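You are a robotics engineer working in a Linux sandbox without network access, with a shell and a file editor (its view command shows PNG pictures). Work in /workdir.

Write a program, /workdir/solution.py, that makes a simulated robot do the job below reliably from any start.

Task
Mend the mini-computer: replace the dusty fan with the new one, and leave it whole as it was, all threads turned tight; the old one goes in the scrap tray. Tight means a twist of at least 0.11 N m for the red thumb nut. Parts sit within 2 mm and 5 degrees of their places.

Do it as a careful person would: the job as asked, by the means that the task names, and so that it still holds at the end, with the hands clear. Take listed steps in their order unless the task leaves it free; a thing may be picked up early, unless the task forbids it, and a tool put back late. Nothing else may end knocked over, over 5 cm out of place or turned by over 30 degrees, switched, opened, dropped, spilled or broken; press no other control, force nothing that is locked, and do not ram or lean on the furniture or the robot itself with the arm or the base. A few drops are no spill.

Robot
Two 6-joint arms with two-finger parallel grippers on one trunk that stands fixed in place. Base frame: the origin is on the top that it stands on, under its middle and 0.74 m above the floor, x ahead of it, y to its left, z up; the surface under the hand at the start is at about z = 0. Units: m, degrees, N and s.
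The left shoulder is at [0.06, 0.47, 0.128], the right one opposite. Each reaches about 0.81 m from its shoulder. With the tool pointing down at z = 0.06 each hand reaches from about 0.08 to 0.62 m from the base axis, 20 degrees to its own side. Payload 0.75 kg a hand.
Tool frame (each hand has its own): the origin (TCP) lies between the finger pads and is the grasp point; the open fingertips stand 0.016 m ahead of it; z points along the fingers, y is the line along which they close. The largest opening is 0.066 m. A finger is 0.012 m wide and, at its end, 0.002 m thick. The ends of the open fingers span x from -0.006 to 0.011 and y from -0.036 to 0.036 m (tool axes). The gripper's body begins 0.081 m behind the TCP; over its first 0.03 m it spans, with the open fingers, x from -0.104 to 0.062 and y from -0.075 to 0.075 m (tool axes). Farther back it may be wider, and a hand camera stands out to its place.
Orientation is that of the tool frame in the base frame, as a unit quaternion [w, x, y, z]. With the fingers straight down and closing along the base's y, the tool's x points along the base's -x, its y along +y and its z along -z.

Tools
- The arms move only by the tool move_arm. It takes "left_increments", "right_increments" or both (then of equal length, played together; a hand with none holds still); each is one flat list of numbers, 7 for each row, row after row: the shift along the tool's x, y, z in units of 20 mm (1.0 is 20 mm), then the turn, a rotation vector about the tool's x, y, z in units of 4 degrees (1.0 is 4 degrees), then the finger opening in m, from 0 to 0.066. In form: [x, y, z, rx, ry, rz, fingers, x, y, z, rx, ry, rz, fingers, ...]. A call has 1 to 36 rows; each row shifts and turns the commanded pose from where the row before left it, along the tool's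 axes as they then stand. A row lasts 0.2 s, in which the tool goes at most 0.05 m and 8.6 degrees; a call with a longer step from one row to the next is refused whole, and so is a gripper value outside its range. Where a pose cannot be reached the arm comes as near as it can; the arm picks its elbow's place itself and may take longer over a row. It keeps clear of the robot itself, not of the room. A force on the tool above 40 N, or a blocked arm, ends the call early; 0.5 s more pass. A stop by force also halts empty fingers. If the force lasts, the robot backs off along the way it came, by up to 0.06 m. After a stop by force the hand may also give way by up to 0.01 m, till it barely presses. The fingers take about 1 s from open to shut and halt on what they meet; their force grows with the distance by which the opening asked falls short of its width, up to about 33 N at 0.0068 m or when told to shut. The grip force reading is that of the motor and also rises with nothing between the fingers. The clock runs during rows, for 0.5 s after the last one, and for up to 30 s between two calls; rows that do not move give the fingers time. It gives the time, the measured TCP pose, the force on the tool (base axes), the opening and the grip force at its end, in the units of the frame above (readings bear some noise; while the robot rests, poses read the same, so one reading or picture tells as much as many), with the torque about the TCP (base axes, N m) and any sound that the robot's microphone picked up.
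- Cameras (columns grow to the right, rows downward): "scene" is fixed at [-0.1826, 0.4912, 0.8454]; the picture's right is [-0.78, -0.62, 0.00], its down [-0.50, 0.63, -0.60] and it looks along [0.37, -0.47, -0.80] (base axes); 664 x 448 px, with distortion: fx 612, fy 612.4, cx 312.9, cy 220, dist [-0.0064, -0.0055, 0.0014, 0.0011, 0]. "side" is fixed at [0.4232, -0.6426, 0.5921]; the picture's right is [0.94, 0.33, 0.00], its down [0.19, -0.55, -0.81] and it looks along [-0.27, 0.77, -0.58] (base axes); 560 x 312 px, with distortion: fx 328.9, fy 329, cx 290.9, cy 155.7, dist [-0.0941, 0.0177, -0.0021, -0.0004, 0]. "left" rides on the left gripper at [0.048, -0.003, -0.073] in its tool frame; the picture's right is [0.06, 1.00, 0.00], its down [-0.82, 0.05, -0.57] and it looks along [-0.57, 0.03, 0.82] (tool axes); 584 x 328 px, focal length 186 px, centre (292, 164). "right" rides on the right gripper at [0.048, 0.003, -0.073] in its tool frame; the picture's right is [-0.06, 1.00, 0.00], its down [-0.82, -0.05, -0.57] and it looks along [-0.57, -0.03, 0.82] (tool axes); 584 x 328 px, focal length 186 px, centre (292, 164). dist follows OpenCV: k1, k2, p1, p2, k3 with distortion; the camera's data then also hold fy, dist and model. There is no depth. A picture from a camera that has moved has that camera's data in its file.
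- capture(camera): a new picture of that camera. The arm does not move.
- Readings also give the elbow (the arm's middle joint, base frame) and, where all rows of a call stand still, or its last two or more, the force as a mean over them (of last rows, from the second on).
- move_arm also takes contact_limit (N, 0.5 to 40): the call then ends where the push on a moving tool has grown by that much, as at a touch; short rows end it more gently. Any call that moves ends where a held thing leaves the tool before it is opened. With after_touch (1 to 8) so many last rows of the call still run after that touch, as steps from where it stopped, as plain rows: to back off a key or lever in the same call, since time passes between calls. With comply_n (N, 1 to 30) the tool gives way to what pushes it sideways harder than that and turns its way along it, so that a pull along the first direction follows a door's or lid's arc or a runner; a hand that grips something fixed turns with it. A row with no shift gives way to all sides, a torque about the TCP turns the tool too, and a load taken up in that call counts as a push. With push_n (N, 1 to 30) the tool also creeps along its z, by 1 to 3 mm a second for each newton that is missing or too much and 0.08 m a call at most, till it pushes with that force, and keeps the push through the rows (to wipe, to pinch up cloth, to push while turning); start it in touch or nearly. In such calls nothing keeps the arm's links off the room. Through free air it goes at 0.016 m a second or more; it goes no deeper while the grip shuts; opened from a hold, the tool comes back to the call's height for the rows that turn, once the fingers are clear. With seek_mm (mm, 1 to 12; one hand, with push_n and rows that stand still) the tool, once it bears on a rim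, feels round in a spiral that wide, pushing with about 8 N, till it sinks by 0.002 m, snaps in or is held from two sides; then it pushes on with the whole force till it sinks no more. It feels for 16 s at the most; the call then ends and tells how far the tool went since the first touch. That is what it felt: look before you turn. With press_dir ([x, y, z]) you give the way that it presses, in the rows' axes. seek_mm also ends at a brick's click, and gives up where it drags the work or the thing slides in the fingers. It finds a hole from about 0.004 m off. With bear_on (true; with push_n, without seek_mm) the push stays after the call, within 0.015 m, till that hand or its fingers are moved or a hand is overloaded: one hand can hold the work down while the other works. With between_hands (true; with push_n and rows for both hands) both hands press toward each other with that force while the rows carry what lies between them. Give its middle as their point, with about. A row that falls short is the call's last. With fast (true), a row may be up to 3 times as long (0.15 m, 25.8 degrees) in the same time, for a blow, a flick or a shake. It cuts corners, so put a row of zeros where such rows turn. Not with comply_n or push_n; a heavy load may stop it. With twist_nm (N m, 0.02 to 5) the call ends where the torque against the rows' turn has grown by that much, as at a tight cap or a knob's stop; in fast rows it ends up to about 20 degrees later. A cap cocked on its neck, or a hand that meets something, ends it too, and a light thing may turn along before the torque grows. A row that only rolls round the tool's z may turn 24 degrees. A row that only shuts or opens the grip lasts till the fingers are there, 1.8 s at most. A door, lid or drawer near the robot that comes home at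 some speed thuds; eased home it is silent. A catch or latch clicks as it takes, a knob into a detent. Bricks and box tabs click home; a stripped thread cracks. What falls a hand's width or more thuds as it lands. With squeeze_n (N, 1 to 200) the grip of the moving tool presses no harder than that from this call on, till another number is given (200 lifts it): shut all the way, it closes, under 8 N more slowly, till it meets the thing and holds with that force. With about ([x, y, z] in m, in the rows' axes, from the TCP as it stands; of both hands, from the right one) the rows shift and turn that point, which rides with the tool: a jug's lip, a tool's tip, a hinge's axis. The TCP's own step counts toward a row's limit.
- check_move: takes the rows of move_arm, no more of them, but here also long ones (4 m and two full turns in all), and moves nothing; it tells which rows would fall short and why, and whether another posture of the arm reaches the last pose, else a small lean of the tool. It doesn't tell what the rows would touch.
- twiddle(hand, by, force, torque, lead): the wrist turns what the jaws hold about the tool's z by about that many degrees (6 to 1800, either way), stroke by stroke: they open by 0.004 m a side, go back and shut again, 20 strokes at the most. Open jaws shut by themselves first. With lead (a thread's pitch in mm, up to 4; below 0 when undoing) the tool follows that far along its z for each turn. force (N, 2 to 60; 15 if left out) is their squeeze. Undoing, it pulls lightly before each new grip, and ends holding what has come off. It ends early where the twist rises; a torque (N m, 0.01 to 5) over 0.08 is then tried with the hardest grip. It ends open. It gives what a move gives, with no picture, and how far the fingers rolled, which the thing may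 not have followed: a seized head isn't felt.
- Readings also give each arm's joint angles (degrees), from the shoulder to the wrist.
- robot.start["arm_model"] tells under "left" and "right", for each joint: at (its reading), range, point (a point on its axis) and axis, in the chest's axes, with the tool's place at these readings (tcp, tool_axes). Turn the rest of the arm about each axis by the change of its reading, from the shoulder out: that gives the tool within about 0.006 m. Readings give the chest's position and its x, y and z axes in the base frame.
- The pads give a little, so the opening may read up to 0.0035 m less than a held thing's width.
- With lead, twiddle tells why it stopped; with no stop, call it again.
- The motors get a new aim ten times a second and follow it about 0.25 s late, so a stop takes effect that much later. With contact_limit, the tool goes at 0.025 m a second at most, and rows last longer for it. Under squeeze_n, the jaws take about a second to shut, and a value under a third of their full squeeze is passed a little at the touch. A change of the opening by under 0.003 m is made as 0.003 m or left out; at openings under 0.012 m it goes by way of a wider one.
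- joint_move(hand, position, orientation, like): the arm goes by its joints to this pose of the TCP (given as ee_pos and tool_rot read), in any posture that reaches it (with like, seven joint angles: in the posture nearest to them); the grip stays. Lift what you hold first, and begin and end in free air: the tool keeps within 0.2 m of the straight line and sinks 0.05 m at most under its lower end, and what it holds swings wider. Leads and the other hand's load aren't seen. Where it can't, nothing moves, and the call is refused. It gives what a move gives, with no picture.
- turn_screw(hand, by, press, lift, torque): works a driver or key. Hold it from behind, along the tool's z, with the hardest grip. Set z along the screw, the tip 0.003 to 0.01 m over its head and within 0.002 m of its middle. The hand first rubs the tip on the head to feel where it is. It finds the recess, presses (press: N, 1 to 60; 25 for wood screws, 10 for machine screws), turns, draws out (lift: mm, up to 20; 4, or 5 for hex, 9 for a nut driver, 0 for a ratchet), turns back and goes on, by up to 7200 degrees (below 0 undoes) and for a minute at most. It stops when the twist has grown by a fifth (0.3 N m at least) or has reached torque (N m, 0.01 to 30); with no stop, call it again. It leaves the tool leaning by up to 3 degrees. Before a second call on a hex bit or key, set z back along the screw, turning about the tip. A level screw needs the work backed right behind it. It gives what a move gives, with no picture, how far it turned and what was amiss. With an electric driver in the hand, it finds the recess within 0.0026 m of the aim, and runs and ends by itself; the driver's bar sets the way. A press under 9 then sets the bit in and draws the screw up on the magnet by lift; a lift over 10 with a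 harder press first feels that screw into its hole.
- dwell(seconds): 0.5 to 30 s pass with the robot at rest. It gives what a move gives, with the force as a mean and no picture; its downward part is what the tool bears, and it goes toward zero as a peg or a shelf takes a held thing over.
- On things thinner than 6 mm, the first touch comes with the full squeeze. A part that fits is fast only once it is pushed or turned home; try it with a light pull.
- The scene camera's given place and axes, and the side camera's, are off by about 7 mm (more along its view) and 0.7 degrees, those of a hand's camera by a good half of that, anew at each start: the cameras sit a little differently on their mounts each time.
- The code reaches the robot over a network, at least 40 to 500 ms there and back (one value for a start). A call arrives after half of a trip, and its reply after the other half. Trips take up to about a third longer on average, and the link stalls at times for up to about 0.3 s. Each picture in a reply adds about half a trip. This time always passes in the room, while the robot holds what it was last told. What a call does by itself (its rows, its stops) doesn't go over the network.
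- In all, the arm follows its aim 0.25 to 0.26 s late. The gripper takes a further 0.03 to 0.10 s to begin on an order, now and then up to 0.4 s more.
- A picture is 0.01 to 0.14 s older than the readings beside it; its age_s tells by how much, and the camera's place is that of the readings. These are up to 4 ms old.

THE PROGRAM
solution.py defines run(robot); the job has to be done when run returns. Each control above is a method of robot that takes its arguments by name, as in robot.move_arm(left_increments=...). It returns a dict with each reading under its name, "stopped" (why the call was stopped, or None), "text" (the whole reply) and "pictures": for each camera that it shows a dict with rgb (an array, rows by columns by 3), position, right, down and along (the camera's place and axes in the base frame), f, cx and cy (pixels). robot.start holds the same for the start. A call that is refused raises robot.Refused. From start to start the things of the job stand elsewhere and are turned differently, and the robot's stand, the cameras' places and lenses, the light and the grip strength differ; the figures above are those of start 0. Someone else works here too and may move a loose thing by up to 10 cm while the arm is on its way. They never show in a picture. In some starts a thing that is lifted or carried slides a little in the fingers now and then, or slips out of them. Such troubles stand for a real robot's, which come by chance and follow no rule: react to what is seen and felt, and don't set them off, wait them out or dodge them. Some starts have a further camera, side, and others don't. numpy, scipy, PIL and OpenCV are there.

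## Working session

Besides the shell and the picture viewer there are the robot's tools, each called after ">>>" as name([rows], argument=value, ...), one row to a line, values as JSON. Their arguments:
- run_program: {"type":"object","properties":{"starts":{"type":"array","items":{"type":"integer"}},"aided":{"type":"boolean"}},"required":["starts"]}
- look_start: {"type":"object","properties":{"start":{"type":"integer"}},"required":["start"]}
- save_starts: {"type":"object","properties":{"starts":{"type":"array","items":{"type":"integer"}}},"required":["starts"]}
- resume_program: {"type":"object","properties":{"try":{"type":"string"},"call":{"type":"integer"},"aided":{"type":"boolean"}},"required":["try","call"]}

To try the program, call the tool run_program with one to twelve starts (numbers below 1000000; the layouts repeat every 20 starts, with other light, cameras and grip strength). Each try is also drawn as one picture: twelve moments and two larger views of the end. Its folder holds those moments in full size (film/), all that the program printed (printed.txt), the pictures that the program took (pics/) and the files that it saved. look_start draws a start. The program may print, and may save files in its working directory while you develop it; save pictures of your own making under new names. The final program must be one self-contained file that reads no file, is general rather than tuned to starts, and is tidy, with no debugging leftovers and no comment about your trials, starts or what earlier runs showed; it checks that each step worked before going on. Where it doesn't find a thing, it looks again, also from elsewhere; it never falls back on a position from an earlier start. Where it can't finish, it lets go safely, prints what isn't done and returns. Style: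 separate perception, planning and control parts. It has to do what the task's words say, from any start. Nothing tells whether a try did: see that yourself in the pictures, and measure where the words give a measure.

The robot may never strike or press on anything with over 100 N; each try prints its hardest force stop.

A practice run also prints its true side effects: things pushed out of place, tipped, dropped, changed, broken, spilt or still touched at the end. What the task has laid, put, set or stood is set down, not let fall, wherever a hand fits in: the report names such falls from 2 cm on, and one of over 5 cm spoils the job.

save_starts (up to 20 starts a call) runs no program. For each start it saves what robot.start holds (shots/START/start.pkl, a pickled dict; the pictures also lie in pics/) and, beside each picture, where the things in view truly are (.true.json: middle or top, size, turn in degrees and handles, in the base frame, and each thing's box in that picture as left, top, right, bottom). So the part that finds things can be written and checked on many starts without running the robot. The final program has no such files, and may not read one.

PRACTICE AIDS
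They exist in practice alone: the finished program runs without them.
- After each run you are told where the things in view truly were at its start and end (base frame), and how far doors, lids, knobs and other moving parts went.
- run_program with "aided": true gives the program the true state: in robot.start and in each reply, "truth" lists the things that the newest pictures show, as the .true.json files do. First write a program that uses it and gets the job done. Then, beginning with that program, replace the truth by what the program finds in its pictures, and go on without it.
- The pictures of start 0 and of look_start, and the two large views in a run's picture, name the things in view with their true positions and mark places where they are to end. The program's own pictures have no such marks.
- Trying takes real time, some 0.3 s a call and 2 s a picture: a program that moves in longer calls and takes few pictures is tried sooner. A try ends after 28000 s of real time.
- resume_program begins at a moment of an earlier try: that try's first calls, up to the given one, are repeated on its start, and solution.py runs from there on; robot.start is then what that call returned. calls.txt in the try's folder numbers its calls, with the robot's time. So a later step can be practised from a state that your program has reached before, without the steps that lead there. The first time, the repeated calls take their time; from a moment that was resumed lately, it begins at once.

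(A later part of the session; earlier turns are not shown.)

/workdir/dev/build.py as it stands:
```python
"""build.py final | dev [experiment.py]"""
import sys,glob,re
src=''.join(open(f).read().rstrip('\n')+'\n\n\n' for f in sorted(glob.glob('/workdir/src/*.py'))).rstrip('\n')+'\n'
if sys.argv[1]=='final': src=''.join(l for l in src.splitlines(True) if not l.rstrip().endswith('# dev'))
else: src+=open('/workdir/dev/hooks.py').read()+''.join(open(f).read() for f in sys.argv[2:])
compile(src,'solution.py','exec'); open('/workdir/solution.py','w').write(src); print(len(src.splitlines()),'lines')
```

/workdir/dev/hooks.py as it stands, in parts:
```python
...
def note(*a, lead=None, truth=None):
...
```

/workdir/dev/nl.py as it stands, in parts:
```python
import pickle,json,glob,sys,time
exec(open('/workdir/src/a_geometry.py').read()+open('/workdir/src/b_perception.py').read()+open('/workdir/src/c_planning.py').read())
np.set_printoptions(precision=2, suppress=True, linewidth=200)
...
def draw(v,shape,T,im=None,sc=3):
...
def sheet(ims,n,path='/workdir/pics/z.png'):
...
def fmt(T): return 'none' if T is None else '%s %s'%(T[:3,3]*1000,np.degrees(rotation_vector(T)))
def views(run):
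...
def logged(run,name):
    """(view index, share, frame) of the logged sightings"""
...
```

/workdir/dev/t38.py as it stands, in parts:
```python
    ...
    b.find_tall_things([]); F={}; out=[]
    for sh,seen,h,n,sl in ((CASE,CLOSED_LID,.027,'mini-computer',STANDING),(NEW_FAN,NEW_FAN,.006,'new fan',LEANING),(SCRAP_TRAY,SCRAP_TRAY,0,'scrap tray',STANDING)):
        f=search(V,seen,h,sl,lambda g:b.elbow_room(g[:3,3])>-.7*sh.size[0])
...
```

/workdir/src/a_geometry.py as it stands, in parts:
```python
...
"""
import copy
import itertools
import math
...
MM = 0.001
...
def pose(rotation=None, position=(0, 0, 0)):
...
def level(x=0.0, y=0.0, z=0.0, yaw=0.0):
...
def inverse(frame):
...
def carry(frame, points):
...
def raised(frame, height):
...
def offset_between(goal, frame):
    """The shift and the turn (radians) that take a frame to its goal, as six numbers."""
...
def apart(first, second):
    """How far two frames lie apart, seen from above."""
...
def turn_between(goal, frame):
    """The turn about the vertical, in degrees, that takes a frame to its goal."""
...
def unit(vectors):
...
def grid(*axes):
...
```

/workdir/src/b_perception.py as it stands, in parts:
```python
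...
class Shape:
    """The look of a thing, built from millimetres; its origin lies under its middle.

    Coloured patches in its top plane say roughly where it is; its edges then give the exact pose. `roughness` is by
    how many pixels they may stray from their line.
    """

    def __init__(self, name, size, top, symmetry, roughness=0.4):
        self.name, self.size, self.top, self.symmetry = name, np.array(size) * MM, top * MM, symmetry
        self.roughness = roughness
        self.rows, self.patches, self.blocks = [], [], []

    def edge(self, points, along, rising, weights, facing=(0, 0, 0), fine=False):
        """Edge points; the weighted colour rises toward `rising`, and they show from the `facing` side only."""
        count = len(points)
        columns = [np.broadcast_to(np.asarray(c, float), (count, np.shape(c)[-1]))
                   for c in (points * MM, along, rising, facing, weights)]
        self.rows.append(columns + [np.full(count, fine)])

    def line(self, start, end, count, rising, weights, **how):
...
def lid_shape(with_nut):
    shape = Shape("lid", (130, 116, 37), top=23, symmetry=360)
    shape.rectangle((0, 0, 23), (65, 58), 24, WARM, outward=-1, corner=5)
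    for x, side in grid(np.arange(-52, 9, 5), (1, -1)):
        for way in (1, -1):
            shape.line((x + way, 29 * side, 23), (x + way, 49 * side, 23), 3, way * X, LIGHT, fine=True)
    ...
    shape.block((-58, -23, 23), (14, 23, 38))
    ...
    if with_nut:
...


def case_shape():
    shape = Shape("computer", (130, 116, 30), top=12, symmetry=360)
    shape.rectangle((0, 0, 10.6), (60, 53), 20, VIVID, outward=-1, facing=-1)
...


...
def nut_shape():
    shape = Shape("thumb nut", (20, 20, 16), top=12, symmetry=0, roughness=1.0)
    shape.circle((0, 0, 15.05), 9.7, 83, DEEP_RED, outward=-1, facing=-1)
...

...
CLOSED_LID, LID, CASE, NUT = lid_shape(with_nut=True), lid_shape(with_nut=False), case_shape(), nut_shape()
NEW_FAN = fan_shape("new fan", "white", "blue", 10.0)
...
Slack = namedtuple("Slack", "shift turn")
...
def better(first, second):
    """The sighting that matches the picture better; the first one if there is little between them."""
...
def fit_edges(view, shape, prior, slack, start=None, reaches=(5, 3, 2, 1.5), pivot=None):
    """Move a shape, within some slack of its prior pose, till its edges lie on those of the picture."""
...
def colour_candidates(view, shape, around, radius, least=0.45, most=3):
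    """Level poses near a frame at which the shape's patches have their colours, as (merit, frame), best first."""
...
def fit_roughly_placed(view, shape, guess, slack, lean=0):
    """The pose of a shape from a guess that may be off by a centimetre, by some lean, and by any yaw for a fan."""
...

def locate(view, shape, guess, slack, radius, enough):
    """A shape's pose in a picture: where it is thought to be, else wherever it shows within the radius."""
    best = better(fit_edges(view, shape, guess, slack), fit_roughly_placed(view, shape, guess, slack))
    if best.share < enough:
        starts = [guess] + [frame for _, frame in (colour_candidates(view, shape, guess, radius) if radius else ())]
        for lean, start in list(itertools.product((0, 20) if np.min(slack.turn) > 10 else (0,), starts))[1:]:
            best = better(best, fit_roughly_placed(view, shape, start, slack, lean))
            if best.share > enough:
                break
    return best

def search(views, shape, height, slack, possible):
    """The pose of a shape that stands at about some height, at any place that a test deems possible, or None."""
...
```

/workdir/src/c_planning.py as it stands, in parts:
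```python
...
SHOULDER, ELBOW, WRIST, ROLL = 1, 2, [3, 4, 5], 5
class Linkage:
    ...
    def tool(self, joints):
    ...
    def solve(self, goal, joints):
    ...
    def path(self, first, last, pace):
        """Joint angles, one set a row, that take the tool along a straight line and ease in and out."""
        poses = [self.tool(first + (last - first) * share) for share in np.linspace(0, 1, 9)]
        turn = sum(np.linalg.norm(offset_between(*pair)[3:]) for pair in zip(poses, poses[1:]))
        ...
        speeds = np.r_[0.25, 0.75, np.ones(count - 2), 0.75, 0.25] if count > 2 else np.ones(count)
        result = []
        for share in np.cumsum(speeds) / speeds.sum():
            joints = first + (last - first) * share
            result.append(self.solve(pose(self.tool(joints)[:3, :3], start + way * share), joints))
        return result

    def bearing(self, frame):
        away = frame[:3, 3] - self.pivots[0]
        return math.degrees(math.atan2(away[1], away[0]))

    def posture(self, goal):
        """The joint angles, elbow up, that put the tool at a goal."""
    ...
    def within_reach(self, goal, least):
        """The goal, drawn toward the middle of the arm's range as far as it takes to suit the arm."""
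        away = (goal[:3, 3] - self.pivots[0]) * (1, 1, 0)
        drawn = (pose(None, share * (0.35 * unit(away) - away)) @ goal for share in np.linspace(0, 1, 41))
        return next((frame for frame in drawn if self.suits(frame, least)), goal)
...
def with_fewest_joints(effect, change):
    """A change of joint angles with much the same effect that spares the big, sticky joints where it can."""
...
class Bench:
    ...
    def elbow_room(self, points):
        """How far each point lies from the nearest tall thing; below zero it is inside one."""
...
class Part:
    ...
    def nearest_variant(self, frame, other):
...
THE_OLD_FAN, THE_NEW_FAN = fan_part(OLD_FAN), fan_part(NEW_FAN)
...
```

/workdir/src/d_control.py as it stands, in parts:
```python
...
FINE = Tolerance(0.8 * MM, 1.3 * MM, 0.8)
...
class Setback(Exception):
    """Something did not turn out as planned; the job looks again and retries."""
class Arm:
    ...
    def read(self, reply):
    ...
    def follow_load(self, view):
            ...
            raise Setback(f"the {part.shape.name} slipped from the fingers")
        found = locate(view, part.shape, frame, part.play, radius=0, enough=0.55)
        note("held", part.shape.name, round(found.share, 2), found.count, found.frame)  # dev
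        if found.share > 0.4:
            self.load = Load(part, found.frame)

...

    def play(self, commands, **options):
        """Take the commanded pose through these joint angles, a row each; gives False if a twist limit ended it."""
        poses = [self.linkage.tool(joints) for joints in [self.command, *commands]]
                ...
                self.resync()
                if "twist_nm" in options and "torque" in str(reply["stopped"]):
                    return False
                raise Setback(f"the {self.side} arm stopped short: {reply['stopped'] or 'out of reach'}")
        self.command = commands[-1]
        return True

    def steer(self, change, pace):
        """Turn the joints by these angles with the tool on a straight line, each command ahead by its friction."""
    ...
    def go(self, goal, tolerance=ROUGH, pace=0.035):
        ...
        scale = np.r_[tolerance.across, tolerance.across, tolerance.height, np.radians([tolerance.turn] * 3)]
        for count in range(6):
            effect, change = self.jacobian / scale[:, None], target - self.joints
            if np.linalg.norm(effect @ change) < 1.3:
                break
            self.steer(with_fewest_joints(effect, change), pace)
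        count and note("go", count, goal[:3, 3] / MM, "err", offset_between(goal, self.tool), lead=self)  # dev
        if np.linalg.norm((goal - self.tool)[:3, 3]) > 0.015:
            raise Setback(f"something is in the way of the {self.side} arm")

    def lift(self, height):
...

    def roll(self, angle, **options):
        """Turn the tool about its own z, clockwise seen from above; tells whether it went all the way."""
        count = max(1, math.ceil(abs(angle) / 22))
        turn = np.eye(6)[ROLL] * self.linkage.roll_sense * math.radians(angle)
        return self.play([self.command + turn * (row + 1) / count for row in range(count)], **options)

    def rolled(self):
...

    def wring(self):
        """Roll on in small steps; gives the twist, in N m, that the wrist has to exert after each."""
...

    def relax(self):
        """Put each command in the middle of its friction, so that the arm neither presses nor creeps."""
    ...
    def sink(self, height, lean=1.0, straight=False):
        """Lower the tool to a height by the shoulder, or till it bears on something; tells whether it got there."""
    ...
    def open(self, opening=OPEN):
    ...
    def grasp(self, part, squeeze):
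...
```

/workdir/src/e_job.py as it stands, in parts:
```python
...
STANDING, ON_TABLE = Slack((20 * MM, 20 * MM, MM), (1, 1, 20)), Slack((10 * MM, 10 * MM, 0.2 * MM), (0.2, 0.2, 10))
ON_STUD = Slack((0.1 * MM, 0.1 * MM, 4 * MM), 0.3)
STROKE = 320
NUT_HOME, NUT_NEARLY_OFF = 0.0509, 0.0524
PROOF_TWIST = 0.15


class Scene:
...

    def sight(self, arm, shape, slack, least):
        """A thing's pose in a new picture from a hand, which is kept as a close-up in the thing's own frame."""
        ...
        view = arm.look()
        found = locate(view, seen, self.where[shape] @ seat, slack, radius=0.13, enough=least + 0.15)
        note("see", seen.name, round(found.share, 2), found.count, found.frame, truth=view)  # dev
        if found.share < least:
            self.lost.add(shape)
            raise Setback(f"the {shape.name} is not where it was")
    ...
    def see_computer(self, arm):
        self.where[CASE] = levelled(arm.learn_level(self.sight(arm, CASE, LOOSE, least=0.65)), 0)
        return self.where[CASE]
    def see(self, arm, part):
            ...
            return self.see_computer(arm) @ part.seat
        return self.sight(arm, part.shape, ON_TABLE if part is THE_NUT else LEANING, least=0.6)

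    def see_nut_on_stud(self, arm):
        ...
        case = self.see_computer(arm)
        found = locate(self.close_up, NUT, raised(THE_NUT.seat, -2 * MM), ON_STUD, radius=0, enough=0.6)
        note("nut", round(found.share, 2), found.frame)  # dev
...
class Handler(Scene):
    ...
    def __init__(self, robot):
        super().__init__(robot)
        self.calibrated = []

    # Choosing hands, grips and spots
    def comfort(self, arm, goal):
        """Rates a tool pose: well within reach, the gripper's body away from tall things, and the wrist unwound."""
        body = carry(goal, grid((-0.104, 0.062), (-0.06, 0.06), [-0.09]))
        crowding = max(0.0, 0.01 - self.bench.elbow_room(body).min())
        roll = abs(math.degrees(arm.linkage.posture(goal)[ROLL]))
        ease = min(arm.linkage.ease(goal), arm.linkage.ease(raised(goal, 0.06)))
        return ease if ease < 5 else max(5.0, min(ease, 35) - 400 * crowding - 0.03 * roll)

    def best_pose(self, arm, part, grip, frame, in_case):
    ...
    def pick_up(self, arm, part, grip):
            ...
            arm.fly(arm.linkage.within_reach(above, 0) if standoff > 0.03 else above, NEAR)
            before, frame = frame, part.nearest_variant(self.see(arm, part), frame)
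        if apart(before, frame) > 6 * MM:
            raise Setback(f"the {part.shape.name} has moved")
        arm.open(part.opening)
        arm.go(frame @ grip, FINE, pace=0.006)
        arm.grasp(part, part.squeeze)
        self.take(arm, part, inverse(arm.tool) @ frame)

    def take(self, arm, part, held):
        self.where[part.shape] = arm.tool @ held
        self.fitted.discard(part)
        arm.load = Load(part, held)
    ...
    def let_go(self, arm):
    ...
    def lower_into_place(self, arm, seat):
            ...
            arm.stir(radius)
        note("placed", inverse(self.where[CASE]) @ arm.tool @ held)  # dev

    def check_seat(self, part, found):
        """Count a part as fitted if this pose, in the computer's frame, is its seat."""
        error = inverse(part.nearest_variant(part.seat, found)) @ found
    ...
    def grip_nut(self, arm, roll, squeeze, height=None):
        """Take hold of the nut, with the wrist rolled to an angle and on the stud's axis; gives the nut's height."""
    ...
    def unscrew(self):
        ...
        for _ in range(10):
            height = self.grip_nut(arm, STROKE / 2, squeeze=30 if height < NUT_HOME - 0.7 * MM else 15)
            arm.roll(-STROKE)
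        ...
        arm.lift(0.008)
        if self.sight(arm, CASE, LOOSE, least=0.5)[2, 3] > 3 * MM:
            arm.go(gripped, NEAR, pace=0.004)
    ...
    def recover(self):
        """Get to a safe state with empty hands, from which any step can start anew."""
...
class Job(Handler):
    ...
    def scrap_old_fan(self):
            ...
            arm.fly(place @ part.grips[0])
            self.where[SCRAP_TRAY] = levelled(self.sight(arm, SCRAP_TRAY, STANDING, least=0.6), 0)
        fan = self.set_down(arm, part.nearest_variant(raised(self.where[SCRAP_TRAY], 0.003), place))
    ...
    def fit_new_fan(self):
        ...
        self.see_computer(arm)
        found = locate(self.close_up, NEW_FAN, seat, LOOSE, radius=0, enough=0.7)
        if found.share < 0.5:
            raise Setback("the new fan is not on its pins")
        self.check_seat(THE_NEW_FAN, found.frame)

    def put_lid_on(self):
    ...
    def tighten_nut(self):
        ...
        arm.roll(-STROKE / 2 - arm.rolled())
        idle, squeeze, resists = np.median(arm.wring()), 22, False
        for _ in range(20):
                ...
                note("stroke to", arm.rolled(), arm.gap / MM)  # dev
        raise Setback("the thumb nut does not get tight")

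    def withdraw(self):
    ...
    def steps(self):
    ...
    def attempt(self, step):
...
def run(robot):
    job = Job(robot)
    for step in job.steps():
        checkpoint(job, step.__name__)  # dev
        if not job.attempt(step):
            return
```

```bash
cd /workdir && cp -r src src_024 && python3 - <<'EOF'
import re
def sub(path, old, new, n=1):
    s=open(path).read(); assert s.count(old)==n, (path, old, s.count(old)); open(path,'w').write(s.replace(old,new))
B,C,D,E=['src/%s.py'%n for n in ('b_perception','c_planning','d_control','e_job')]

# 1 path
sub(C,'''        """Joint angles, one set a row, that take the tool along a straight line and ease in and out."""
''','''        """Joint angles, one set a row, that take the tool along a line, bent round the arm's base, easing in and out."""
''')
sub(C,'''        result = []
        for share in np.cumsum(speeds) / speeds.sum():
            joints = first + (last - first) * share
            result.append(self.solve(pose(self.tool(joints)[:3, :3], start + way * share), joints))
        return result

    def bearing(self, frame):
        away = frame[:3, 3] - self.pivots[0]
''','''        nearest, result = [min(np.linalg.norm(self.outward(end)), 0.27) for end in (start, start + way)], []
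        for share in np.cumsum(speeds) / speeds.sum():
            joints, point = first + (last - first) * share, start + way * share
            away = self.outward(point)
            point += unit(away) * max(0.0, np.interp(share, (0, 1), nearest) - np.linalg.norm(away))
            result.append(self.solve(pose(self.tool(joints)[:3, :3], point), joints))
        return result

    def outward(self, point):
        """The level way from the arm's base to a point."""
        return (point - self.pivots[0]) * (1, 1, 0)

    def bearing(self, frame):
        away = self.outward(frame[:3, 3])
''')
sub(C,"        away = (goal[:3, 3] - self.pivots[0]) * (1, 1, 0)\n","        away = self.outward(goal[:3, 3])\n")

# 5 shares
sub(B,'''    Coloured patches in its top plane say roughly where it is; its edges then give the exact pose. `roughness` is by
    how many pixels they may stray from their line.
    """

    def __init__(self, name, size, top, symmetry, roughness=0.4):
        self.name, self.size, self.top, self.symmetry = name, np.array(size) * MM, top * MM, symmetry
        self.roughness = roughness
''','''    Coloured patches in its top plane say roughly where it is; its edges then give the exact pose. `roughness` is by
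    how many pixels they may stray from their line, and `clear` the share of them that match in a clear sighting.
    """

    def __init__(self, name, size, top, symmetry, clear=0.75, roughness=0.4):
        self.name, self.size, self.top, self.symmetry = name, np.array(size) * MM, top * MM, symmetry
        self.clear, self.roughness = clear, roughness
''')
sub(B,'top=23, symmetry=360)','top=23, symmetry=360, clear=0.92)')
sub(B,'top=12, symmetry=360)','top=12, symmetry=360, clear=0.8)')
sub(B,'symmetry=0, roughness=1.0)','symmetry=0, clear=0.8, roughness=1.0)')
sub(B,'def locate(view, shape, guess, slack, radius, enough):','def locate(view, shape, guess, slack, radius=0):')
sub(B,'    if best.share < enough:\n','    if best.share < shape.clear:\n')
sub(B,'            if best.share > enough:\n','            if best.share > shape.clear:\n')
sub(D,'''        found = locate(view, part.shape, frame, part.play, radius=0, enough=0.55)''','''        found = locate(view, part.shape, frame, part.play)''')
sub(D,"        if found.share > 0.4:\n","        if found.share > 0.75 * part.shape.clear:\n")
sub(E,"    def sight(self, arm, shape, slack, least):","    def sight(self, arm, shape, slack):")
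sub(E,"slack, radius=0.13, enough=least + 0.15)","slack, radius=0.13)")
sub(E,"        if found.share < least:\n","        if found.share < 0.8 * seen.clear:\n")
sub(E,"self.sight(arm, CASE, LOOSE, least=0.65)","self.sight(arm, CASE, LOOSE)")
sub(E,"else LEANING, least=0.6)","else LEANING)")
sub(E,"ON_STUD, radius=0, enough=0.6)","ON_STUD)")
sub(E,"self.sight(arm, CASE, LOOSE, least=0.5)","self.sight(arm, CASE, LOOSE)")
sub(E,"STANDING, least=0.6)","STANDING)")

# 2 go stops when it bears on something
sub(D,'''        for count in range(6):
            effect, change = self.jacobian / scale[:, None], target - self.joints
            if np.linalg.norm(effect @ change) < 1.3:
                break
            self.steer(with_fewest_joints(effect, change), pace)
        count and note("go", count, goal[:3, 3] / MM, "err", offset_between(goal, self.tool), lead=self)  # dev
''','''        for count in range(6):
            effect, change = self.jacobian / scale[:, None], target - self.joints
            bears_on_something = self.tool[2, 3] > goal[2, 3] + 2 * MM and self.reply["contact_force"][2] > 17
            if np.linalg.norm(effect @ change) < 1.3 or (count and bears_on_something):
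                break
            self.steer(with_fewest_joints(effect, change), pace)
            _STATE.setdefault("fz", []).append(self.reply["contact_force"][2])  # dev
        count and note("go", count, goal[:3, 3] / MM, "err", offset_between(goal, self.tool), "fz", _STATE.pop("fz"), "BEARS" * bool(bears_on_something), lead=self)  # dev
''')
sub(E,'''        """Rates a tool pose: well within reach, the gripper's body away from tall things, and the wrist unwound."""
        body = carry(goal, grid((-0.104, 0.062), (-0.06, 0.06), [-0.09]))
        crowding = max(0.0, 0.01 - self.bench.elbow_room(body).min())
        roll = abs(math.degrees(arm.linkage.posture(goal)[ROLL]))
        ease = min(arm.linkage.ease(goal), arm.linkage.ease(raised(goal, 0.06)))
        return ease if ease < 5 else max(5.0, min(ease, 35) - 400 * crowding - 0.03 * roll)
''','''        """Rates a tool pose; below 5 it is out of reach.

        It is best well within reach, with the gripper's body away from tall things, the wrist unwound, the fingers
        level with each other (beside a leaning part, not on what it leans on), and unlike any that was obstructed.
        """
        body = carry(goal, grid((-0.104, 0.062), (-0.06, 0.06), [-0.09]))
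        crowding = max(0.0, 0.01 - self.bench.elbow_room(body).min())
        roll = abs(math.degrees(arm.linkage.posture(goal)[ROLL]))
        failures = sum(apart(goal, other) < 0.02 and abs(goal[:3, 1] @ other[:3, 1]) > 0.7 for other in self.obstructed)
        ease = min(arm.linkage.ease(goal), arm.linkage.ease(raised(goal, 0.06)))
        rating = min(ease, 35) - 400 * crowding - 0.03 * roll - 150 * abs(goal[2, 1]) - 40 * failures
        return ease if ease < 5 else max(rating, 6 + rating / 500)
''')
sub(E,"        self.calibrated = []\n","        self.calibrated, self.obstructed = [], []\n")
sub(E,'''            before, frame = frame, part.nearest_variant(self.see(arm, part), frame)
        if apart(before, frame) > 6 * MM:
            raise Setback(f"the {part.shape.name} has moved")
        arm.open(part.opening)
        arm.go(frame @ grip, FINE, pace=0.006)
        arm.grasp(part, part.squeeze)
''','''            before, frame = frame, part.nearest_variant(self.see(arm, part), frame)
            if apart(before, frame) > standoff / 3 or abs(turn_between(before, frame)) > 12:
                raise Setback(f"the {part.shape.name} has moved")
        arm.open(part.opening)
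        self.obstructed.append(frame @ grip)
        arm.go(frame @ grip, FINE, pace=0.006)
        if (arm.tool - frame @ grip)[2, 3] > 4.5 * MM:
            raise Setback(f"the fingers do not get down beside the {part.shape.name}")
        arm.grasp(part, part.squeeze)
        self.obstructed.pop()
''')

# 3 tightening
sub(D,'''    def play(self, commands, **options):
        """Take the commanded pose through these joint angles, a row each; gives False if a twist limit ended it."""''','''    def play(self, commands, **options):
        """Take the commanded pose through these joint angles, a row each."""''')
sub(D,'''                if "twist_nm" in options and "torque" in str(reply["stopped"]):
                    return False
''','')
sub(D,"        self.command = commands[-1]\n        return True\n","        self.command = commands[-1]\n")
sub(D,'''    def roll(self, angle, **options):
        """Turn the tool about its own z, clockwise seen from above; tells whether it went all the way."""
''','''    def roll(self, angle):
        """Turn the tool about its own z, clockwise seen from above; gives the twist, in N m, that it then exerts."""
''')
sub(D,"        return self.play([self.command + turn * (row + 1) / count for row in range(count)], **options)\n",'''        self.play([self.command + turn * (row + 1) / count for row in range(count)])
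        note("roll", angle, -self.reading[:3, 2] @ self.reply["moment"], math.degrees((self.command - self.joints)[ROLL]), self.gap / MM)  # dev
        return -self.reading[:3, 2] @ self.reply["moment"]
''')
s=open(D).read(); i=s.index("    def wring(self):"); j=s.index("    def relax(self):"); open(D,'w').write(s[:i]+s[j:])
s=open(E).read(); i=s.index("        idle, squeeze, resists = np.median"); j=s.index('        raise Setback("the thumb nut does not get tight")')
open(E,'w').write(s[:i]+'''        idle, squeeze, resists = np.median([arm.roll(6) for _ in range(8)]), 22, False
        for _ in range(20):
            near_home = self.grip_nut(arm, -STROKE / 2, squeeze) < NUT_NEARLY_HOME
            if near_home and resists:
                twist = sorted(arm.roll(6) for _ in range(8))[-2] - idle
                note("twist", twist, "idle", idle)  # dev
                if twist > PROOF_TWIST:
                    return
                resists = twist > FELT_TWIST
                squeeze += 6 * resists
            else:
                step = 20 if near_home else 80
                resists = any(arm.roll(step) - idle > FELT_TWIST for _ in range(STROKE // step))
'''+s[j:])
sub(E,"NUT_HOME, NUT_NEARLY_OFF = 0.0509, 0.0524\nPROOF_TWIST = 0.15\n","NUT_HOME, NUT_NEARLY_HOME, NUT_NEARLY_OFF = 0.0502, 0.0515, 0.0524\nFELT_TWIST, PROOF_TWIST = 0.07, 0.15\n")
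sub(E,"squeeze=30 if height < NUT_HOME - 0.7 * MM else 15","squeeze=30 if height < NUT_HOME else 15")

# 4 fan check
sub(E,'''        note("placed", inverse(self.where[CASE]) @ arm.tool @ held)  # dev
''','''        note("placed", inverse(self.where[CASE]) @ arm.tool @ held)  # dev
        if arm.tool[2, 3] > seated + 2.2 * MM:
            raise Setback(f"the {part.shape.name} does not go down to its seat")
''')
sub(E,'''        found = locate(self.close_up, NEW_FAN, seat, LOOSE, radius=0, enough=0.7)
        if found.share < 0.5:
            raise Setback("the new fan is not on its pins")
        self.check_seat(THE_NEW_FAN, found.frame)
''','''        found = fit_edges(self.close_up, NEW_FAN, seat, ON_PINS, reaches=(2, 1.5))
        note("on pins", found.share, found.frame)  # dev
        if found.share < 0.48:
            raise Setback("the new fan is not on its pins")
        self.check_seat(THE_NEW_FAN, found.frame)
''')
sub(E,"ON_STUD = Slack((0.1 * MM, 0.1 * MM, 4 * MM), 0.3)\n","ON_STUD, ON_PINS = Slack((0.1 * MM, 0.1 * MM, 4 * MM), 0.3), Slack(0.3 * MM, 0.3)\n")
EOF
cat > dev/t44.py <<'EOF'
exec(open('/workdir/dev/nl.py').read())
LOOSE, LEANING = Slack(15 * MM, (5, 5, 10)), Slack((15 * MM, 15 * MM, 10 * MM), (12, 12, 15))
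V=views('024_start8'); L={i:(s,f) for i,s,f in logged('024_start8','lid')}
t=time.time(); r=locate(V[45],LID,L[44][1],LEANING,0.13); print(r.share,r.count,fmt(r.frame),time.time()-t, fmt(L[49][1]))
ims=[draw(V[45],LID,r.frame,sc=1.5)]
V=views('024_start5'); LL=logged('024_start5','lid')
for k,(i,s,f) in enumerate(LL):
    if s<0.85: print(i,s,fmt(f),'next',fmt(LL[k+1][2])); t=time.time(); r=locate(V[i],LID,f,LEANING,0.13); print(r.share,r.count,fmt(r.frame),time.time()-t); ims.append(draw(V[i],LID,r.frame,sc=1.5))
sheet(ims,1)
EOF
python3 dev/t44.py; grep -n -B6 -A12 "see lid 0.8 " runs/024_start5/out.txt | cut -c1-150
```

```text
0.7611940298507462 51 [ 162.98 -228.72    1.47] [-1.68  0.05 72.48] 3.6459758281707764 [ 170.9 -228.5    2. ] [  -0.16   -0.02 -106.8 ]
51 0.8 [  28.5 -184.4   -0.2] [ -1.07   0.   -73.6 ] next [  34.7 -197.8   -0.7] [ -0.51  -0.92 -74.  ]
0.9923664122137404 260 [  31.41 -193.88   -0.02] [ -0.82   0.07 -73.61] 0.0915670394897461
```

View /workdir/pics/z.png

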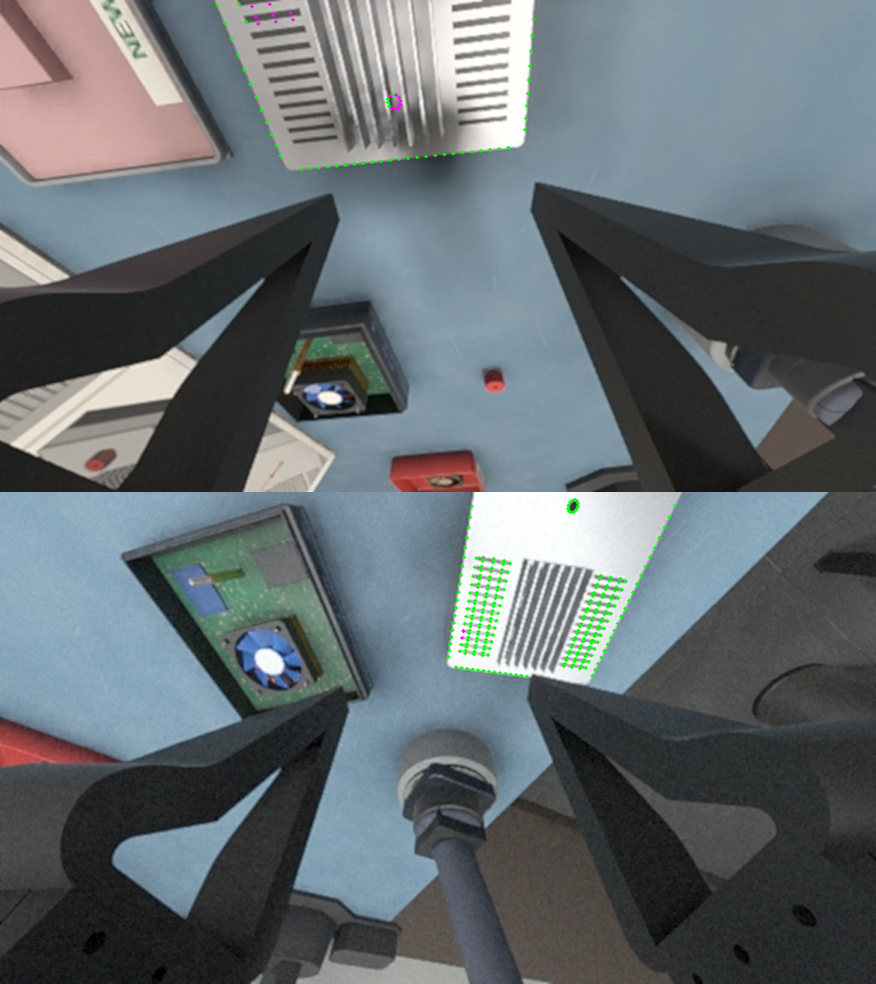

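```bash
cd /workdir && cat > dev/ed.py <<'EOF'
def sub(path, old, new, n=1):
    s=open(path).read(); assert s.count(old)==n, (path, old, s.count(old)); open(path,'w').write(s.replace(old,new))
def between(path, first, last, new):
    s=open(path).read(); assert s.count(first)==1,(first,s.count(first)); i=s.index(first); j=s.index(last,i) if last else len(s); open(path,'w').write(s[:i]+new+s[j:])
A,B,C,D,E=['/workdir/src/%s.py'%n for n in ('a_geometry','b_perception','c_planning','d_control','e_job')]
EOF
python3 - <<'EOF'
exec(open('/workdir/dev/ed.py').read())
between(B,"def locate(","def search(",'''def fit_either_way_round(view, shape, guess, slack, lean=0):
    """As fit_roughly_placed, but a doubtful match is tried once more, also turned end for end."""
    best = first = fit_roughly_placed(view, shape, guess, slack, lean)
    if shape.symmetry == 360 and 0.4 < first.share < shape.clear:
        for yaw in (0, 180):
            best = better(best, fit_roughly_placed(view, shape, first.frame @ level(yaw=yaw), slack))
    return best


def locate(view, shape, guess, slack, radius=0):
    """A shape's pose in a picture: where it is thought to be, else wherever it shows within the radius."""
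    best = better(fit_edges(view, shape, guess, slack), fit_either_way_round(view, shape, guess, slack))
    if best.share < shape.clear:
        starts = [guess] + [frame for _, frame in (colour_candidates(view, shape, guess, radius) if radius else ())]
        for lean, start in list(itertools.product((0, 20) if np.min(slack.turn) > 10 else (0,), starts))[1:]:
            best = better(best, fit_either_way_round(view, shape, start, slack, lean))
            if best.share > shape.clear:
                break
    return best


''')
sub(E,'''        if not job.attempt(step):
            return''','''        if not job.attempt(step):
            job.give_up()
            print("Not done:", ", ".join(undone.__name__.replace("_", " ") for undone in steps[steps.index(step):]))
            return
    print("Done: the new fan is in, the lid is on, the thumb nut is tight and the dusty fan is in the scrap tray.")''')
sub(E,"    for step in job.steps():\n","    steps = job.steps()\n    for step in steps:\n")
sub(E,'''        return False


def run''','''        return False

    def give_up(self):
        """Set down what is still held, where it is if need be, and take the hands away."""
        with contextlib.suppress(Setback, self.robot.Refused):
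            self.recover()
        for arm in self.arms:
            with contextlib.suppress(Setback, self.robot.Refused):
                if arm.load:
                    arm.sink(0.015, straight=True)
                    self.let_go(arm)
        with contextlib.suppress(Setback, self.robot.Refused):
            self.withdraw()


def run''')
sub(A,"import copy\n","import contextlib\nimport copy\n")
EOF
python3 dev/t44.py; python3 dev/build.py dev
```

```text
0.9728260869565217 179 [ 163.36 -228.59    0.86] [   0.06    0.62 -107.03] 0.45000362396240234 [ 170.9 -228.5    2. ] [  -0.16   -0.02 -106.8 ]
51 0.8 [  28.5 -184.4   -0.2] [ -1.07   0.   -73.6 ] next [  34.7 -197.8   -0.7] [ -0.51  -0.92 -74.  ]
0.9923664122137404 260 [  31.41 -193.88   -0.02] [ -0.82   0.07 -73.61] 0.09272646903991699
1580 lines
```

>>> run_program(starts=[20,21,22,23,24,26,27,35,25,33,37,28], aided=true)

```text
start 20: the program ran to its end; ended at 818 s after 487 calls; force stops 0; side effects: none; picture: runs/025_start20/film.png
truly, at the start (base frame, m): mini-computer middle [0.189, 0.007, 0.029], turned -31.0 degrees; new fan middle [0.368, -0.213, 0.014], turned -68.0 degrees; finned lid middle [0.189, 0.007, 0.046], turned -31.0 degrees; red thumb nut middle [0.223, -0.014, 0.058], turned -31.0 degrees; scrap top [0.265, 0.32, 0.004], turned -103.0 degrees; scrap tray middle [0.265, 0.32, 0.014], turned -103.0 degrees; mini-computer leaflet middle [0.52, 0.062, 0.133], turned -89.0 degrees; new parts tray middle [0.292, -0.18, 0.008], turned -76.0 degrees
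truly, at the end (base frame, m): mini-computer middle [0.186, 0.018, 0.029], turned -26.0 degrees; new fan middle [0.172, 0.024, 0.029], turned 64.0 degrees; finned lid middle [0.186, 0.018, 0.046], turned -26.0 degrees; red thumb nut middle [0.222, 0.001, 0.058], turned 137.0 degrees; dusty fan middle [0.261, 0.321, 0.01], turned -13.0 degrees; scrap top [0.265, 0.32, 0.004], turned -103.0 degrees; scrap tray middle [0.265, 0.32, 0.014], turned -103.0 degrees; new parts tray middle [0.292, -0.18, 0.008], turned -76.0 degrees; mended phone middle [0.218, -0.75, 0.008], turned -84.0 degrees; mini-computer leaflet middle [0.526, 0.07, 0.133], turned -87.0 degrees
Done: the new fan is in, the lid is on, the thumb nut is tight and the dusty fan is in the scrap tray.

start 21: the program ran to its end; ended at 601 s after 380 calls; force stops 0; side effects: none; picture: runs/025_start21/film.png
truly, at the start (base frame, m): mini-computer middle [0.196, -0.032, 0.029], turned -100.0 degrees; new fan middle [0.25, -0.27, 0.012], turned 97.0 degrees; finned lid middle [0.196, -0.032, 0.046], turned -100.0 degrees; red thumb nut middle [0.189, -0.072, 0.058], turned -100.0 degrees; scrap top [0.32, 0.33, 0.004], turned -77.0 degrees; mini-computer leaflet middle [0.511, 0.006, 0.133], turned -91.0 degrees; new parts tray middle [0.255, -0.195, 0.008], turned -90.0 degrees; scrap tray middle [0.32, 0.33, 0.014], turned -77.0 degrees
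truly, at the end (base frame, m): mini-computer middle [0.196, -0.026, 0.029], turned -100.0 degrees; new fan middle [0.198, -0.01, 0.029], turned 80.0 degrees; finned lid middle [0.196, -0.026, 0.046], turned -100.0 degrees; red thumb nut middle [0.189, -0.065, 0.058], turned 51.0 degrees; dusty fan middle [0.314, 0.33, 0.01], turned 13.0 degrees; scrap top [0.32, 0.33, 0.004], turned -77.0 degrees; scrap tray middle [0.32, 0.33, 0.014], turned -77.0 degrees; new parts tray middle [0.255, -0.195, 0.008], turned -90.0 degrees; mended phone middle [0.218, -0.75, 0.008], turned -84.0 degrees
Done: the new fan is in, the lid is on, the thumb nut is tight and the dusty fan is in the scrap tray.

start 22: the program ran to its end; ended at 201 s after 123 calls; force stops 0; side effects: none; picture: runs/025_start22/film.png
truly, at the start (base frame, m): mini-computer middle [0.171, 0.123, 0.029], turned -15.0 degrees; new fan middle [0.285, -0.268, 0.013], turned -44.0 degrees; finned lid middle [0.171, 0.123, 0.046], turned -15.0 degrees; red thumb nut middle [0.209, 0.113, 0.058], turned -15.0 degrees; scrap top [0.251, 0.344, 0.004], turned -116.0 degrees; scrap tray middle [0.251, 0.344, 0.014], turned -116.0 degrees; new parts tray middle [0.36, -0.211, 0.008], turned -97.0 degrees; mini-computer leaflet middle [0.514, 0.124, 0.133], turned -93.0 degrees; mended phone middle [0.218, -0.75, 0.008], turned -84.0 degrees
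truly, at the end (base frame, m): mini-computer middle [0.181, 0.121, 0.029], turned -15.0 degrees; new fan middle [0.291, 0.033, 0.006], turned -7.0 degrees; finned lid middle [0.181, 0.121, 0.046], turned -15.0 degrees; red thumb nut middle [0.219, 0.111, 0.06], turned 168.0 degrees; scrap top [0.251, 0.344, 0.004], turned -116.0 degrees; scrap tray middle [0.251, 0.344, 0.014], turned -116.0 degrees; new parts tray middle [0.36, -0.211, 0.008], turned -97.0 degrees; mini-computer leaflet middle [0.514, 0.124, 0.133], turned -93.0 degrees
take_nut_off: the left arm stopped short: stopped in row 4 (left hand): the held thing left the tool; the commanded pose is now the measured one
take_nut_off: the thumb nut is not where it was
take_nut_off: the thumb nut is not where it was
take_nut_off: the thumb nut is not where it was
take_nut_off: the thumb nut is not where it was
Not done: take nut off, take lid off, scrap old fan, fit new fan, put lid on, put nut on, tighten nut, withdraw

start 23: the program ran to its end; ended at 856 s after 605 calls; force stops 0; side effects: none; picture: runs/025_start23/film.png
truly, at the start (base frame, m): mini-computer middle [0.133, 0.079, 0.029], turned -93.0 degrees; new fan middle [0.29, -0.259, 0.015], turned 89.0 degrees; finned lid middle [0.133, 0.079, 0.046], turned -93.0 degrees; red thumb nut middle [0.131, 0.039, 0.058], turned -93.0 degrees; scrap top [0.198, 0.283, 0.004], turned -90.0 degrees; mini-computer leaflet middle [0.425, 0.005, 0.133], turned -90.0 degrees; new parts tray middle [0.244, -0.23, 0.008], turned -96.0 degrees; scrap tray middle [0.198, 0.283, 0.014], turned -90.0 degrees
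truly, at the end (base frame, m): mini-computer middle [0.129, 0.083, 0.029], turned -97.0 degrees; finned lid middle [0.129, 0.083, 0.046], turned -97.0 degrees; red thumb nut middle [0.124, 0.043, 0.058], turned 70.0 degrees; dusty fan middle [0.194, 0.288, 0.01], turned 0.0 degrees; scrap top [0.198, 0.283, 0.004], turned -90.0 degrees; scrap tray middle [0.198, 0.283, 0.014], turned -90.0 degrees; new parts tray middle [0.244, -0.23, 0.008], turned -96.0 degrees; mini-computer leaflet middle [0.425, 0.005, 0.133], turned -90.0 degrees
put_lid_on: the lid does not sit properly
Done: the new fan is in, the lid is on, the thumb nut is tight and the dusty fan is in the scrap tray.

start 24: the program ran to its end; ended at 398 s after 222 calls; force stops 0; side effects: none; picture: runs/025_start24/film.png
truly, at the start (base frame, m): mini-computer middle [0.157, 0.041, 0.029], turned -74.0 degrees; new fan middle [0.195, -0.263, 0.014], turned 38.0 degrees; finned lid middle [0.157, 0.041, 0.046], turned -74.0 degrees; red thumb nut middle [0.168, 0.003, 0.058], turned -74.0 degrees; scrap top [0.268, 0.29, 0.004], turned -92.0 degrees; new parts tray middle [0.244, -0.184, 0.008], turned -77.0 degrees; mini-computer leaflet middle [0.465, 0.049, 0.133], turned -86.0 degrees; scrap tray middle [0.268, 0.29, 0.014], turned -92.0 degrees
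truly, at the end (base frame, m): mini-computer middle [0.157, 0.041, 0.029], turned -74.0 degrees; new fan middle [0.195, -0.263, 0.014], turned 38.0 degrees; finned lid middle [0.078, -0.149, 0.019], turned -69.0 degrees; red thumb nut middle [0.107, 0.181, 0.008], turned -48.0 degrees; dusty fan middle [0.265, 0.295, 0.01], turned -2.0 degrees; scrap top [0.268, 0.29, 0.004], turned -92.0 degrees; scrap tray middle [0.268, 0.29, 0.014], turned -92.0 degrees; new parts tray middle [0.244, -0.184, 0.008], turned -77.0 degrees; mended phone middle [0.168, -0.75, 0.008], turned -84.0 degrees; mini-computer leaflet middle [0.465, 0.049, 0.133], turned -86.0 degrees
fit_new_fan: the new fan is not where it was
fit_new_fan: the new fan is not where it was
fit_new_fan: the new fan is not where it was
fit_new_fan: the new fan is not where it was
fit_new_fan: the new fan is not where it was
Not done: fit new fan, put lid on, put nut on, tighten nut, withdraw

start 26: the program ran to its end; ended at 826 s after 516 calls; force stops 0; side effects: none; picture: runs/025_start26/film.png
truly, at the start (base frame, m): mini-computer middle [0.156, -0.037, 0.029], turned -55.0 degrees; new fan middle [0.305, -0.32, 0.016], turned 66.0 degrees; finned lid middle [0.156, -0.037, 0.046], turned -55.0 degrees; red thumb nut middle [0.178, -0.07, 0.058], turned -55.0 degrees; scrap top [0.351, 0.31, 0.004], turned -96.0 degrees; new parts tray middle [0.354, -0.268, 0.008], turned -88.0 degrees; mini-computer leaflet middle [0.544, -0.036, 0.133], turned -89.0 degrees; scrap tray middle [0.351, 0.31, 0.014], turned -96.0 degrees
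truly, at the end (base frame, m): mini-computer middle [0.156, -0.037, 0.029], turned -56.0 degrees; new fan middle [0.147, -0.024, 0.029], turned 124.0 degrees; finned lid middle [0.156, -0.036, 0.046], turned -56.0 degrees; red thumb nut middle [0.178, -0.07, 0.058], turned 42.0 degrees; dusty fan middle [0.347, 0.309, 0.01], turned -6.0 degrees; scrap top [0.351, 0.31, 0.004], turned -96.0 degrees; scrap tray middle [0.351, 0.31, 0.014], turned -96.0 degrees; new parts tray middle [0.354, -0.268, 0.008], turned -88.0 degrees; mended phone middle [0.268, -0.8, 0.008], turned -84.0 degrees
Done: the new fan is in, the lid is on, the thumb nut is tight and the dusty fan is in the scrap tray.

start 27: the program ran to its end; ended at 716 s after 444 calls; force stops 0; side effects: none; picture: runs/025_start27/film.png
truly, at the start (base frame, m): mini-computer middle [0.203, 0.014, 0.029], turned 61.0 degrees; new fan middle [0.093, 0.287, 0.013], turned 104.0 degrees; finned lid middle [0.203, 0.014, 0.046], turned 61.0 degrees; red thumb nut middle [0.223, 0.049, 0.058], turned 61.0 degrees; scrap top [0.04, -0.24, 0.004], turned 116.0 degrees; new parts tray middle [0.017, 0.291, 0.008], turned 78.0 degrees; scrap tray middle [0.04, -0.24, 0.014], turned 116.0 degrees
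truly, at the end (base frame, m): mini-computer middle [0.204, 0.015, 0.029], turned 62.0 degrees; new fan middle [0.196, 0.002, 0.029], turned -28.0 degrees; finned lid middle [0.204, 0.015, 0.046], turned 62.0 degrees; red thumb nut middle [0.223, 0.05, 0.058], turned -167.0 degrees; dusty fan middle [0.039, -0.246, 0.01], turned 26.0 degrees; scrap top [0.04, -0.24, 0.004], turned 116.0 degrees; new parts tray middle [0.017, 0.291, 0.008], turned 78.0 degrees; scrap tray middle [0.04, -0.24, 0.014], turned 116.0 degrees
Done: the new fan is in, the lid is on, the thumb nut is tight and the dusty fan is in the scrap tray.

start 35: the program ran to its end; ended at 792 s after 469 calls; force stops 0; side effects: none; picture: runs/025_start35/film.png
truly, at the start (base frame, m): mini-computer middle [0.25, -0.038, 0.029], turned -87.0 degrees; new fan middle [0.217, -0.267, 0.015], turned -103.0 degrees; finned lid middle [0.25, -0.038, 0.046], turned -87.0 degrees; red thumb nut middle [0.252, -0.078, 0.058], turned -87.0 degrees; scrap top [0.252, 0.31, 0.004], turned -101.0 degrees; mini-computer leaflet middle [0.449, 0.049, 0.133], turned -90.0 degrees; new parts tray middle [0.258, -0.264, 0.008], turned -82.0 degrees; scrap tray middle [0.252, 0.31, 0.014], turned -101.0 degrees
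truly, at the end (base frame, m): mini-computer middle [0.25, -0.036, 0.029], turned -88.0 degrees; new fan middle [0.249, -0.02, 0.029], turned 2.0 degrees; finned lid middle [0.25, -0.036, 0.046], turned -88.0 degrees; red thumb nut middle [0.251, -0.076, 0.058], turned -163.0 degrees; dusty fan middle [0.249, 0.312, 0.01], turned -10.0 degrees; scrap top [0.252, 0.31, 0.004], turned -101.0 degrees; scrap tray middle [0.252, 0.31, 0.014], turned -101.0 degrees; new parts tray middle [0.258, -0.264, 0.008], turned -82.0 degrees; mini-computer leaflet middle [0.449, 0.049, 0.133], turned -90.0 degrees
put_lid_on: the right arm stopped short: stopped in row 6 (right hand): the held thing left the tool; the commanded pose is now the measured one
Done: the new fan is in, the lid is on, the thumb nut is tight and the dusty fan is in the scrap tray.

start 25: the program ran to its end; ended at 682 s after 398 calls; force stops 0; side effects: none; picture: runs/025_start25/film.png
truly, at the start (base frame, m): mini-computer middle [0.19, -0.066, 0.029], turned -50.0 degrees; new fan middle [0.365, -0.25, 0.014], turned 122.0 degrees; finned lid middle [0.19, -0.066, 0.046], turned -50.0 degrees; red thumb nut middle [0.216, -0.096, 0.058], turned -50.0 degrees; scrap top [0.374, 0.223, 0.004], turned -96.0 degrees; scrap tray middle [0.374, 0.223, 0.014], turned -96.0 degrees; mini-computer leaflet middle [0.563, 0.124, 0.133], turned -87.0 degrees; new parts tray middle [0.399, -0.236, 0.008], turned -66.0 degrees
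truly, at the end (base frame, m): mini-computer middle [0.191, -0.066, 0.029], turned -51.0 degrees; finned lid middle [0.191, -0.066, 0.046], turned -51.0 degrees; red thumb nut middle [0.217, -0.097, 0.058], turned 100.0 degrees; dusty fan middle [0.373, 0.224, 0.01], turned 174.0 degrees; scrap top [0.374, 0.223, 0.004], turned -96.0 degrees; new parts tray middle [0.399, -0.236, 0.008], turned -66.0 degrees; scrap tray middle [0.374, 0.223, 0.014], turned -96.0 degrees; mini-computer leaflet middle [0.563, 0.124, 0.133], turned -87.0 degrees; mended phone middle [0.268, -0.8, 0.008], turned -84.0 degrees
Done: the new fan is in, the lid is on, the thumb nut is tight and the dusty fan is in the scrap tray.

start 33: the program ran to its end; ended at 676 s after 318 calls; force stops 0; side effects: none; picture: runs/025_start33/film.png
truly, at the start (base frame, m): mini-computer middle [0.226, 0.022, 0.029], turned -83.0 degrees; new fan middle [0.171, -0.312, 0.019], turned 128.0 degrees; finned lid middle [0.226, 0.022, 0.046], turned -83.0 degrees; red thumb nut middle [0.23, -0.018, 0.058], turned -83.0 degrees; scrap top [0.169, 0.227, 0.004], turned -107.0 degrees; mini-computer leaflet middle [0.422, 0.005, 0.133], turned -88.0 degrees; scrap tray middle [0.169, 0.227, 0.014], turned -107.0 degrees; new parts tray middle [0.203, -0.306, 0.008], turned -65.0 degrees
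truly, at the end (base frame, m): mini-computer middle [0.223, 0.02, 0.029], turned -83.0 degrees; new fan middle [0.221, 0.036, 0.029], turned -173.0 degrees; finned lid middle [0.223, 0.021, 0.046], turned -83.0 degrees; red thumb nut middle [-0.042, 0.099, 0.008], turned 49.0 degrees; dusty fan middle [0.168, 0.231, 0.01], turned -17.0 degrees; scrap top [0.169, 0.227, 0.004], turned -107.0 degrees; new parts tray middle [0.203, -0.306, 0.008], turned -65.0 degrees; scrap tray middle [0.169, 0.227, 0.014], turned -107.0 degrees; mini-computer leaflet middle [0.422, 0.005, 0.133], turned -88.0 degrees
put_nut_on: the thumb nut has moved
put_nut_on: the left arm stopped short: out of reach
put_nut_on: the left arm stopped short: out of reach
put_nut_on: the left arm stopped short: out of reach
put_nut_on: the left arm stopped short: out of reach
Not done: put nut on, tighten nut, withdraw

start 37: the program ran to its end; ended at 774 s after 397 calls; force stops 0; side effects: none; picture: runs/025_start37/film.png
truly, at the start (base frame, m): mini-computer middle [0.189, 0.041, 0.029], turned -143.0 degrees; new fan middle [0.356, -0.316, 0.016], turned -156.0 degrees; finned lid middle [0.189, 0.041, 0.046], turned -143.0 degrees; red thumb nut middle [0.157, 0.017, 0.058], turned -143.0 degrees; scrap top [0.341, 0.287, 0.004], turned -74.0 degrees; mini-computer leaflet middle [0.523, -0.074, 0.133], turned -92.0 degrees; new parts tray middle [0.305, -0.269, 0.008], turned -85.0 degrees; scrap tray middle [0.341, 0.287, 0.014], turned -74.0 degrees
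truly, at the end (base frame, m): mini-computer middle [0.186, 0.041, 0.029], turned -145.0 degrees; new fan middle [0.2, 0.05, 0.029], turned -145.0 degrees; finned lid middle [0.186, 0.041, 0.046], turned -145.0 degrees; red thumb nut middle [0.154, 0.018, 0.058], turned 42.0 degrees; dusty fan middle [0.339, 0.289, 0.01], turned 16.0 degrees; scrap top [0.341, 0.287, 0.004], turned -74.0 degrees; scrap tray middle [0.341, 0.287, 0.014], turned -74.0 degrees; new parts tray middle [0.305, -0.269, 0.008], turned -85.0 degrees; mini-computer leaflet middle [0.523, -0.074, 0.133], turned -92.0 degrees; module tray middle [0.26, -0.317, -0.194], turned -90.0 degrees
put_lid_on: the lid has moved
Done: the new fan is in, the lid is on, the thumb nut is tight and the dusty fan is in the scrap tray.

start 28: the program ran to its end; ended at 713 s after 447 calls; force stops 0; side effects: none; picture: runs/025_start28/film.png
truly, at the start (base frame, m): mini-computer middle [0.338, -0.018, 0.029], turned -98.0 degrees; new fan middle [0.37, -0.308, 0.019], turned 130.0 degrees; finned lid middle [0.338, -0.018, 0.046], turned -98.0 degrees; red thumb nut middle [0.332, -0.058, 0.058], turned -98.0 degrees; scrap top [0.337, 0.298, 0.004], turned -96.0 degrees; mini-computer leaflet middle [0.559, -0.021, 0.133], turned -89.0 degrees; scrap tray middle [0.337, 0.298, 0.014], turned -96.0 degrees; new parts tray middle [0.339, -0.27, 0.008], turned -102.0 degrees
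truly, at the end (base frame, m): mini-computer middle [0.337, -0.017, 0.029], turned -100.0 degrees; new fan middle [0.339, -0.002, 0.029], turned -100.0 degrees; finned lid middle [0.337, -0.017, 0.046], turned -101.0 degrees; red thumb nut middle [0.33, -0.056, 0.058], turned -14.0 degrees; dusty fan middle [0.335, 0.3, 0.01], turned -6.0 degrees; scrap top [0.337, 0.298, 0.004], turned -96.0 degrees; scrap tray middle [0.337, 0.298, 0.014], turned -96.0 degrees; new parts tray middle [0.339, -0.27, 0.008], turned -102.0 degrees; mended phone middle [0.268, -0.8, 0.008], turned -84.0 degrees
Done: the new fan is in, the lid is on, the thumb nut is tight and the dusty fan is in the scrap tray.
```

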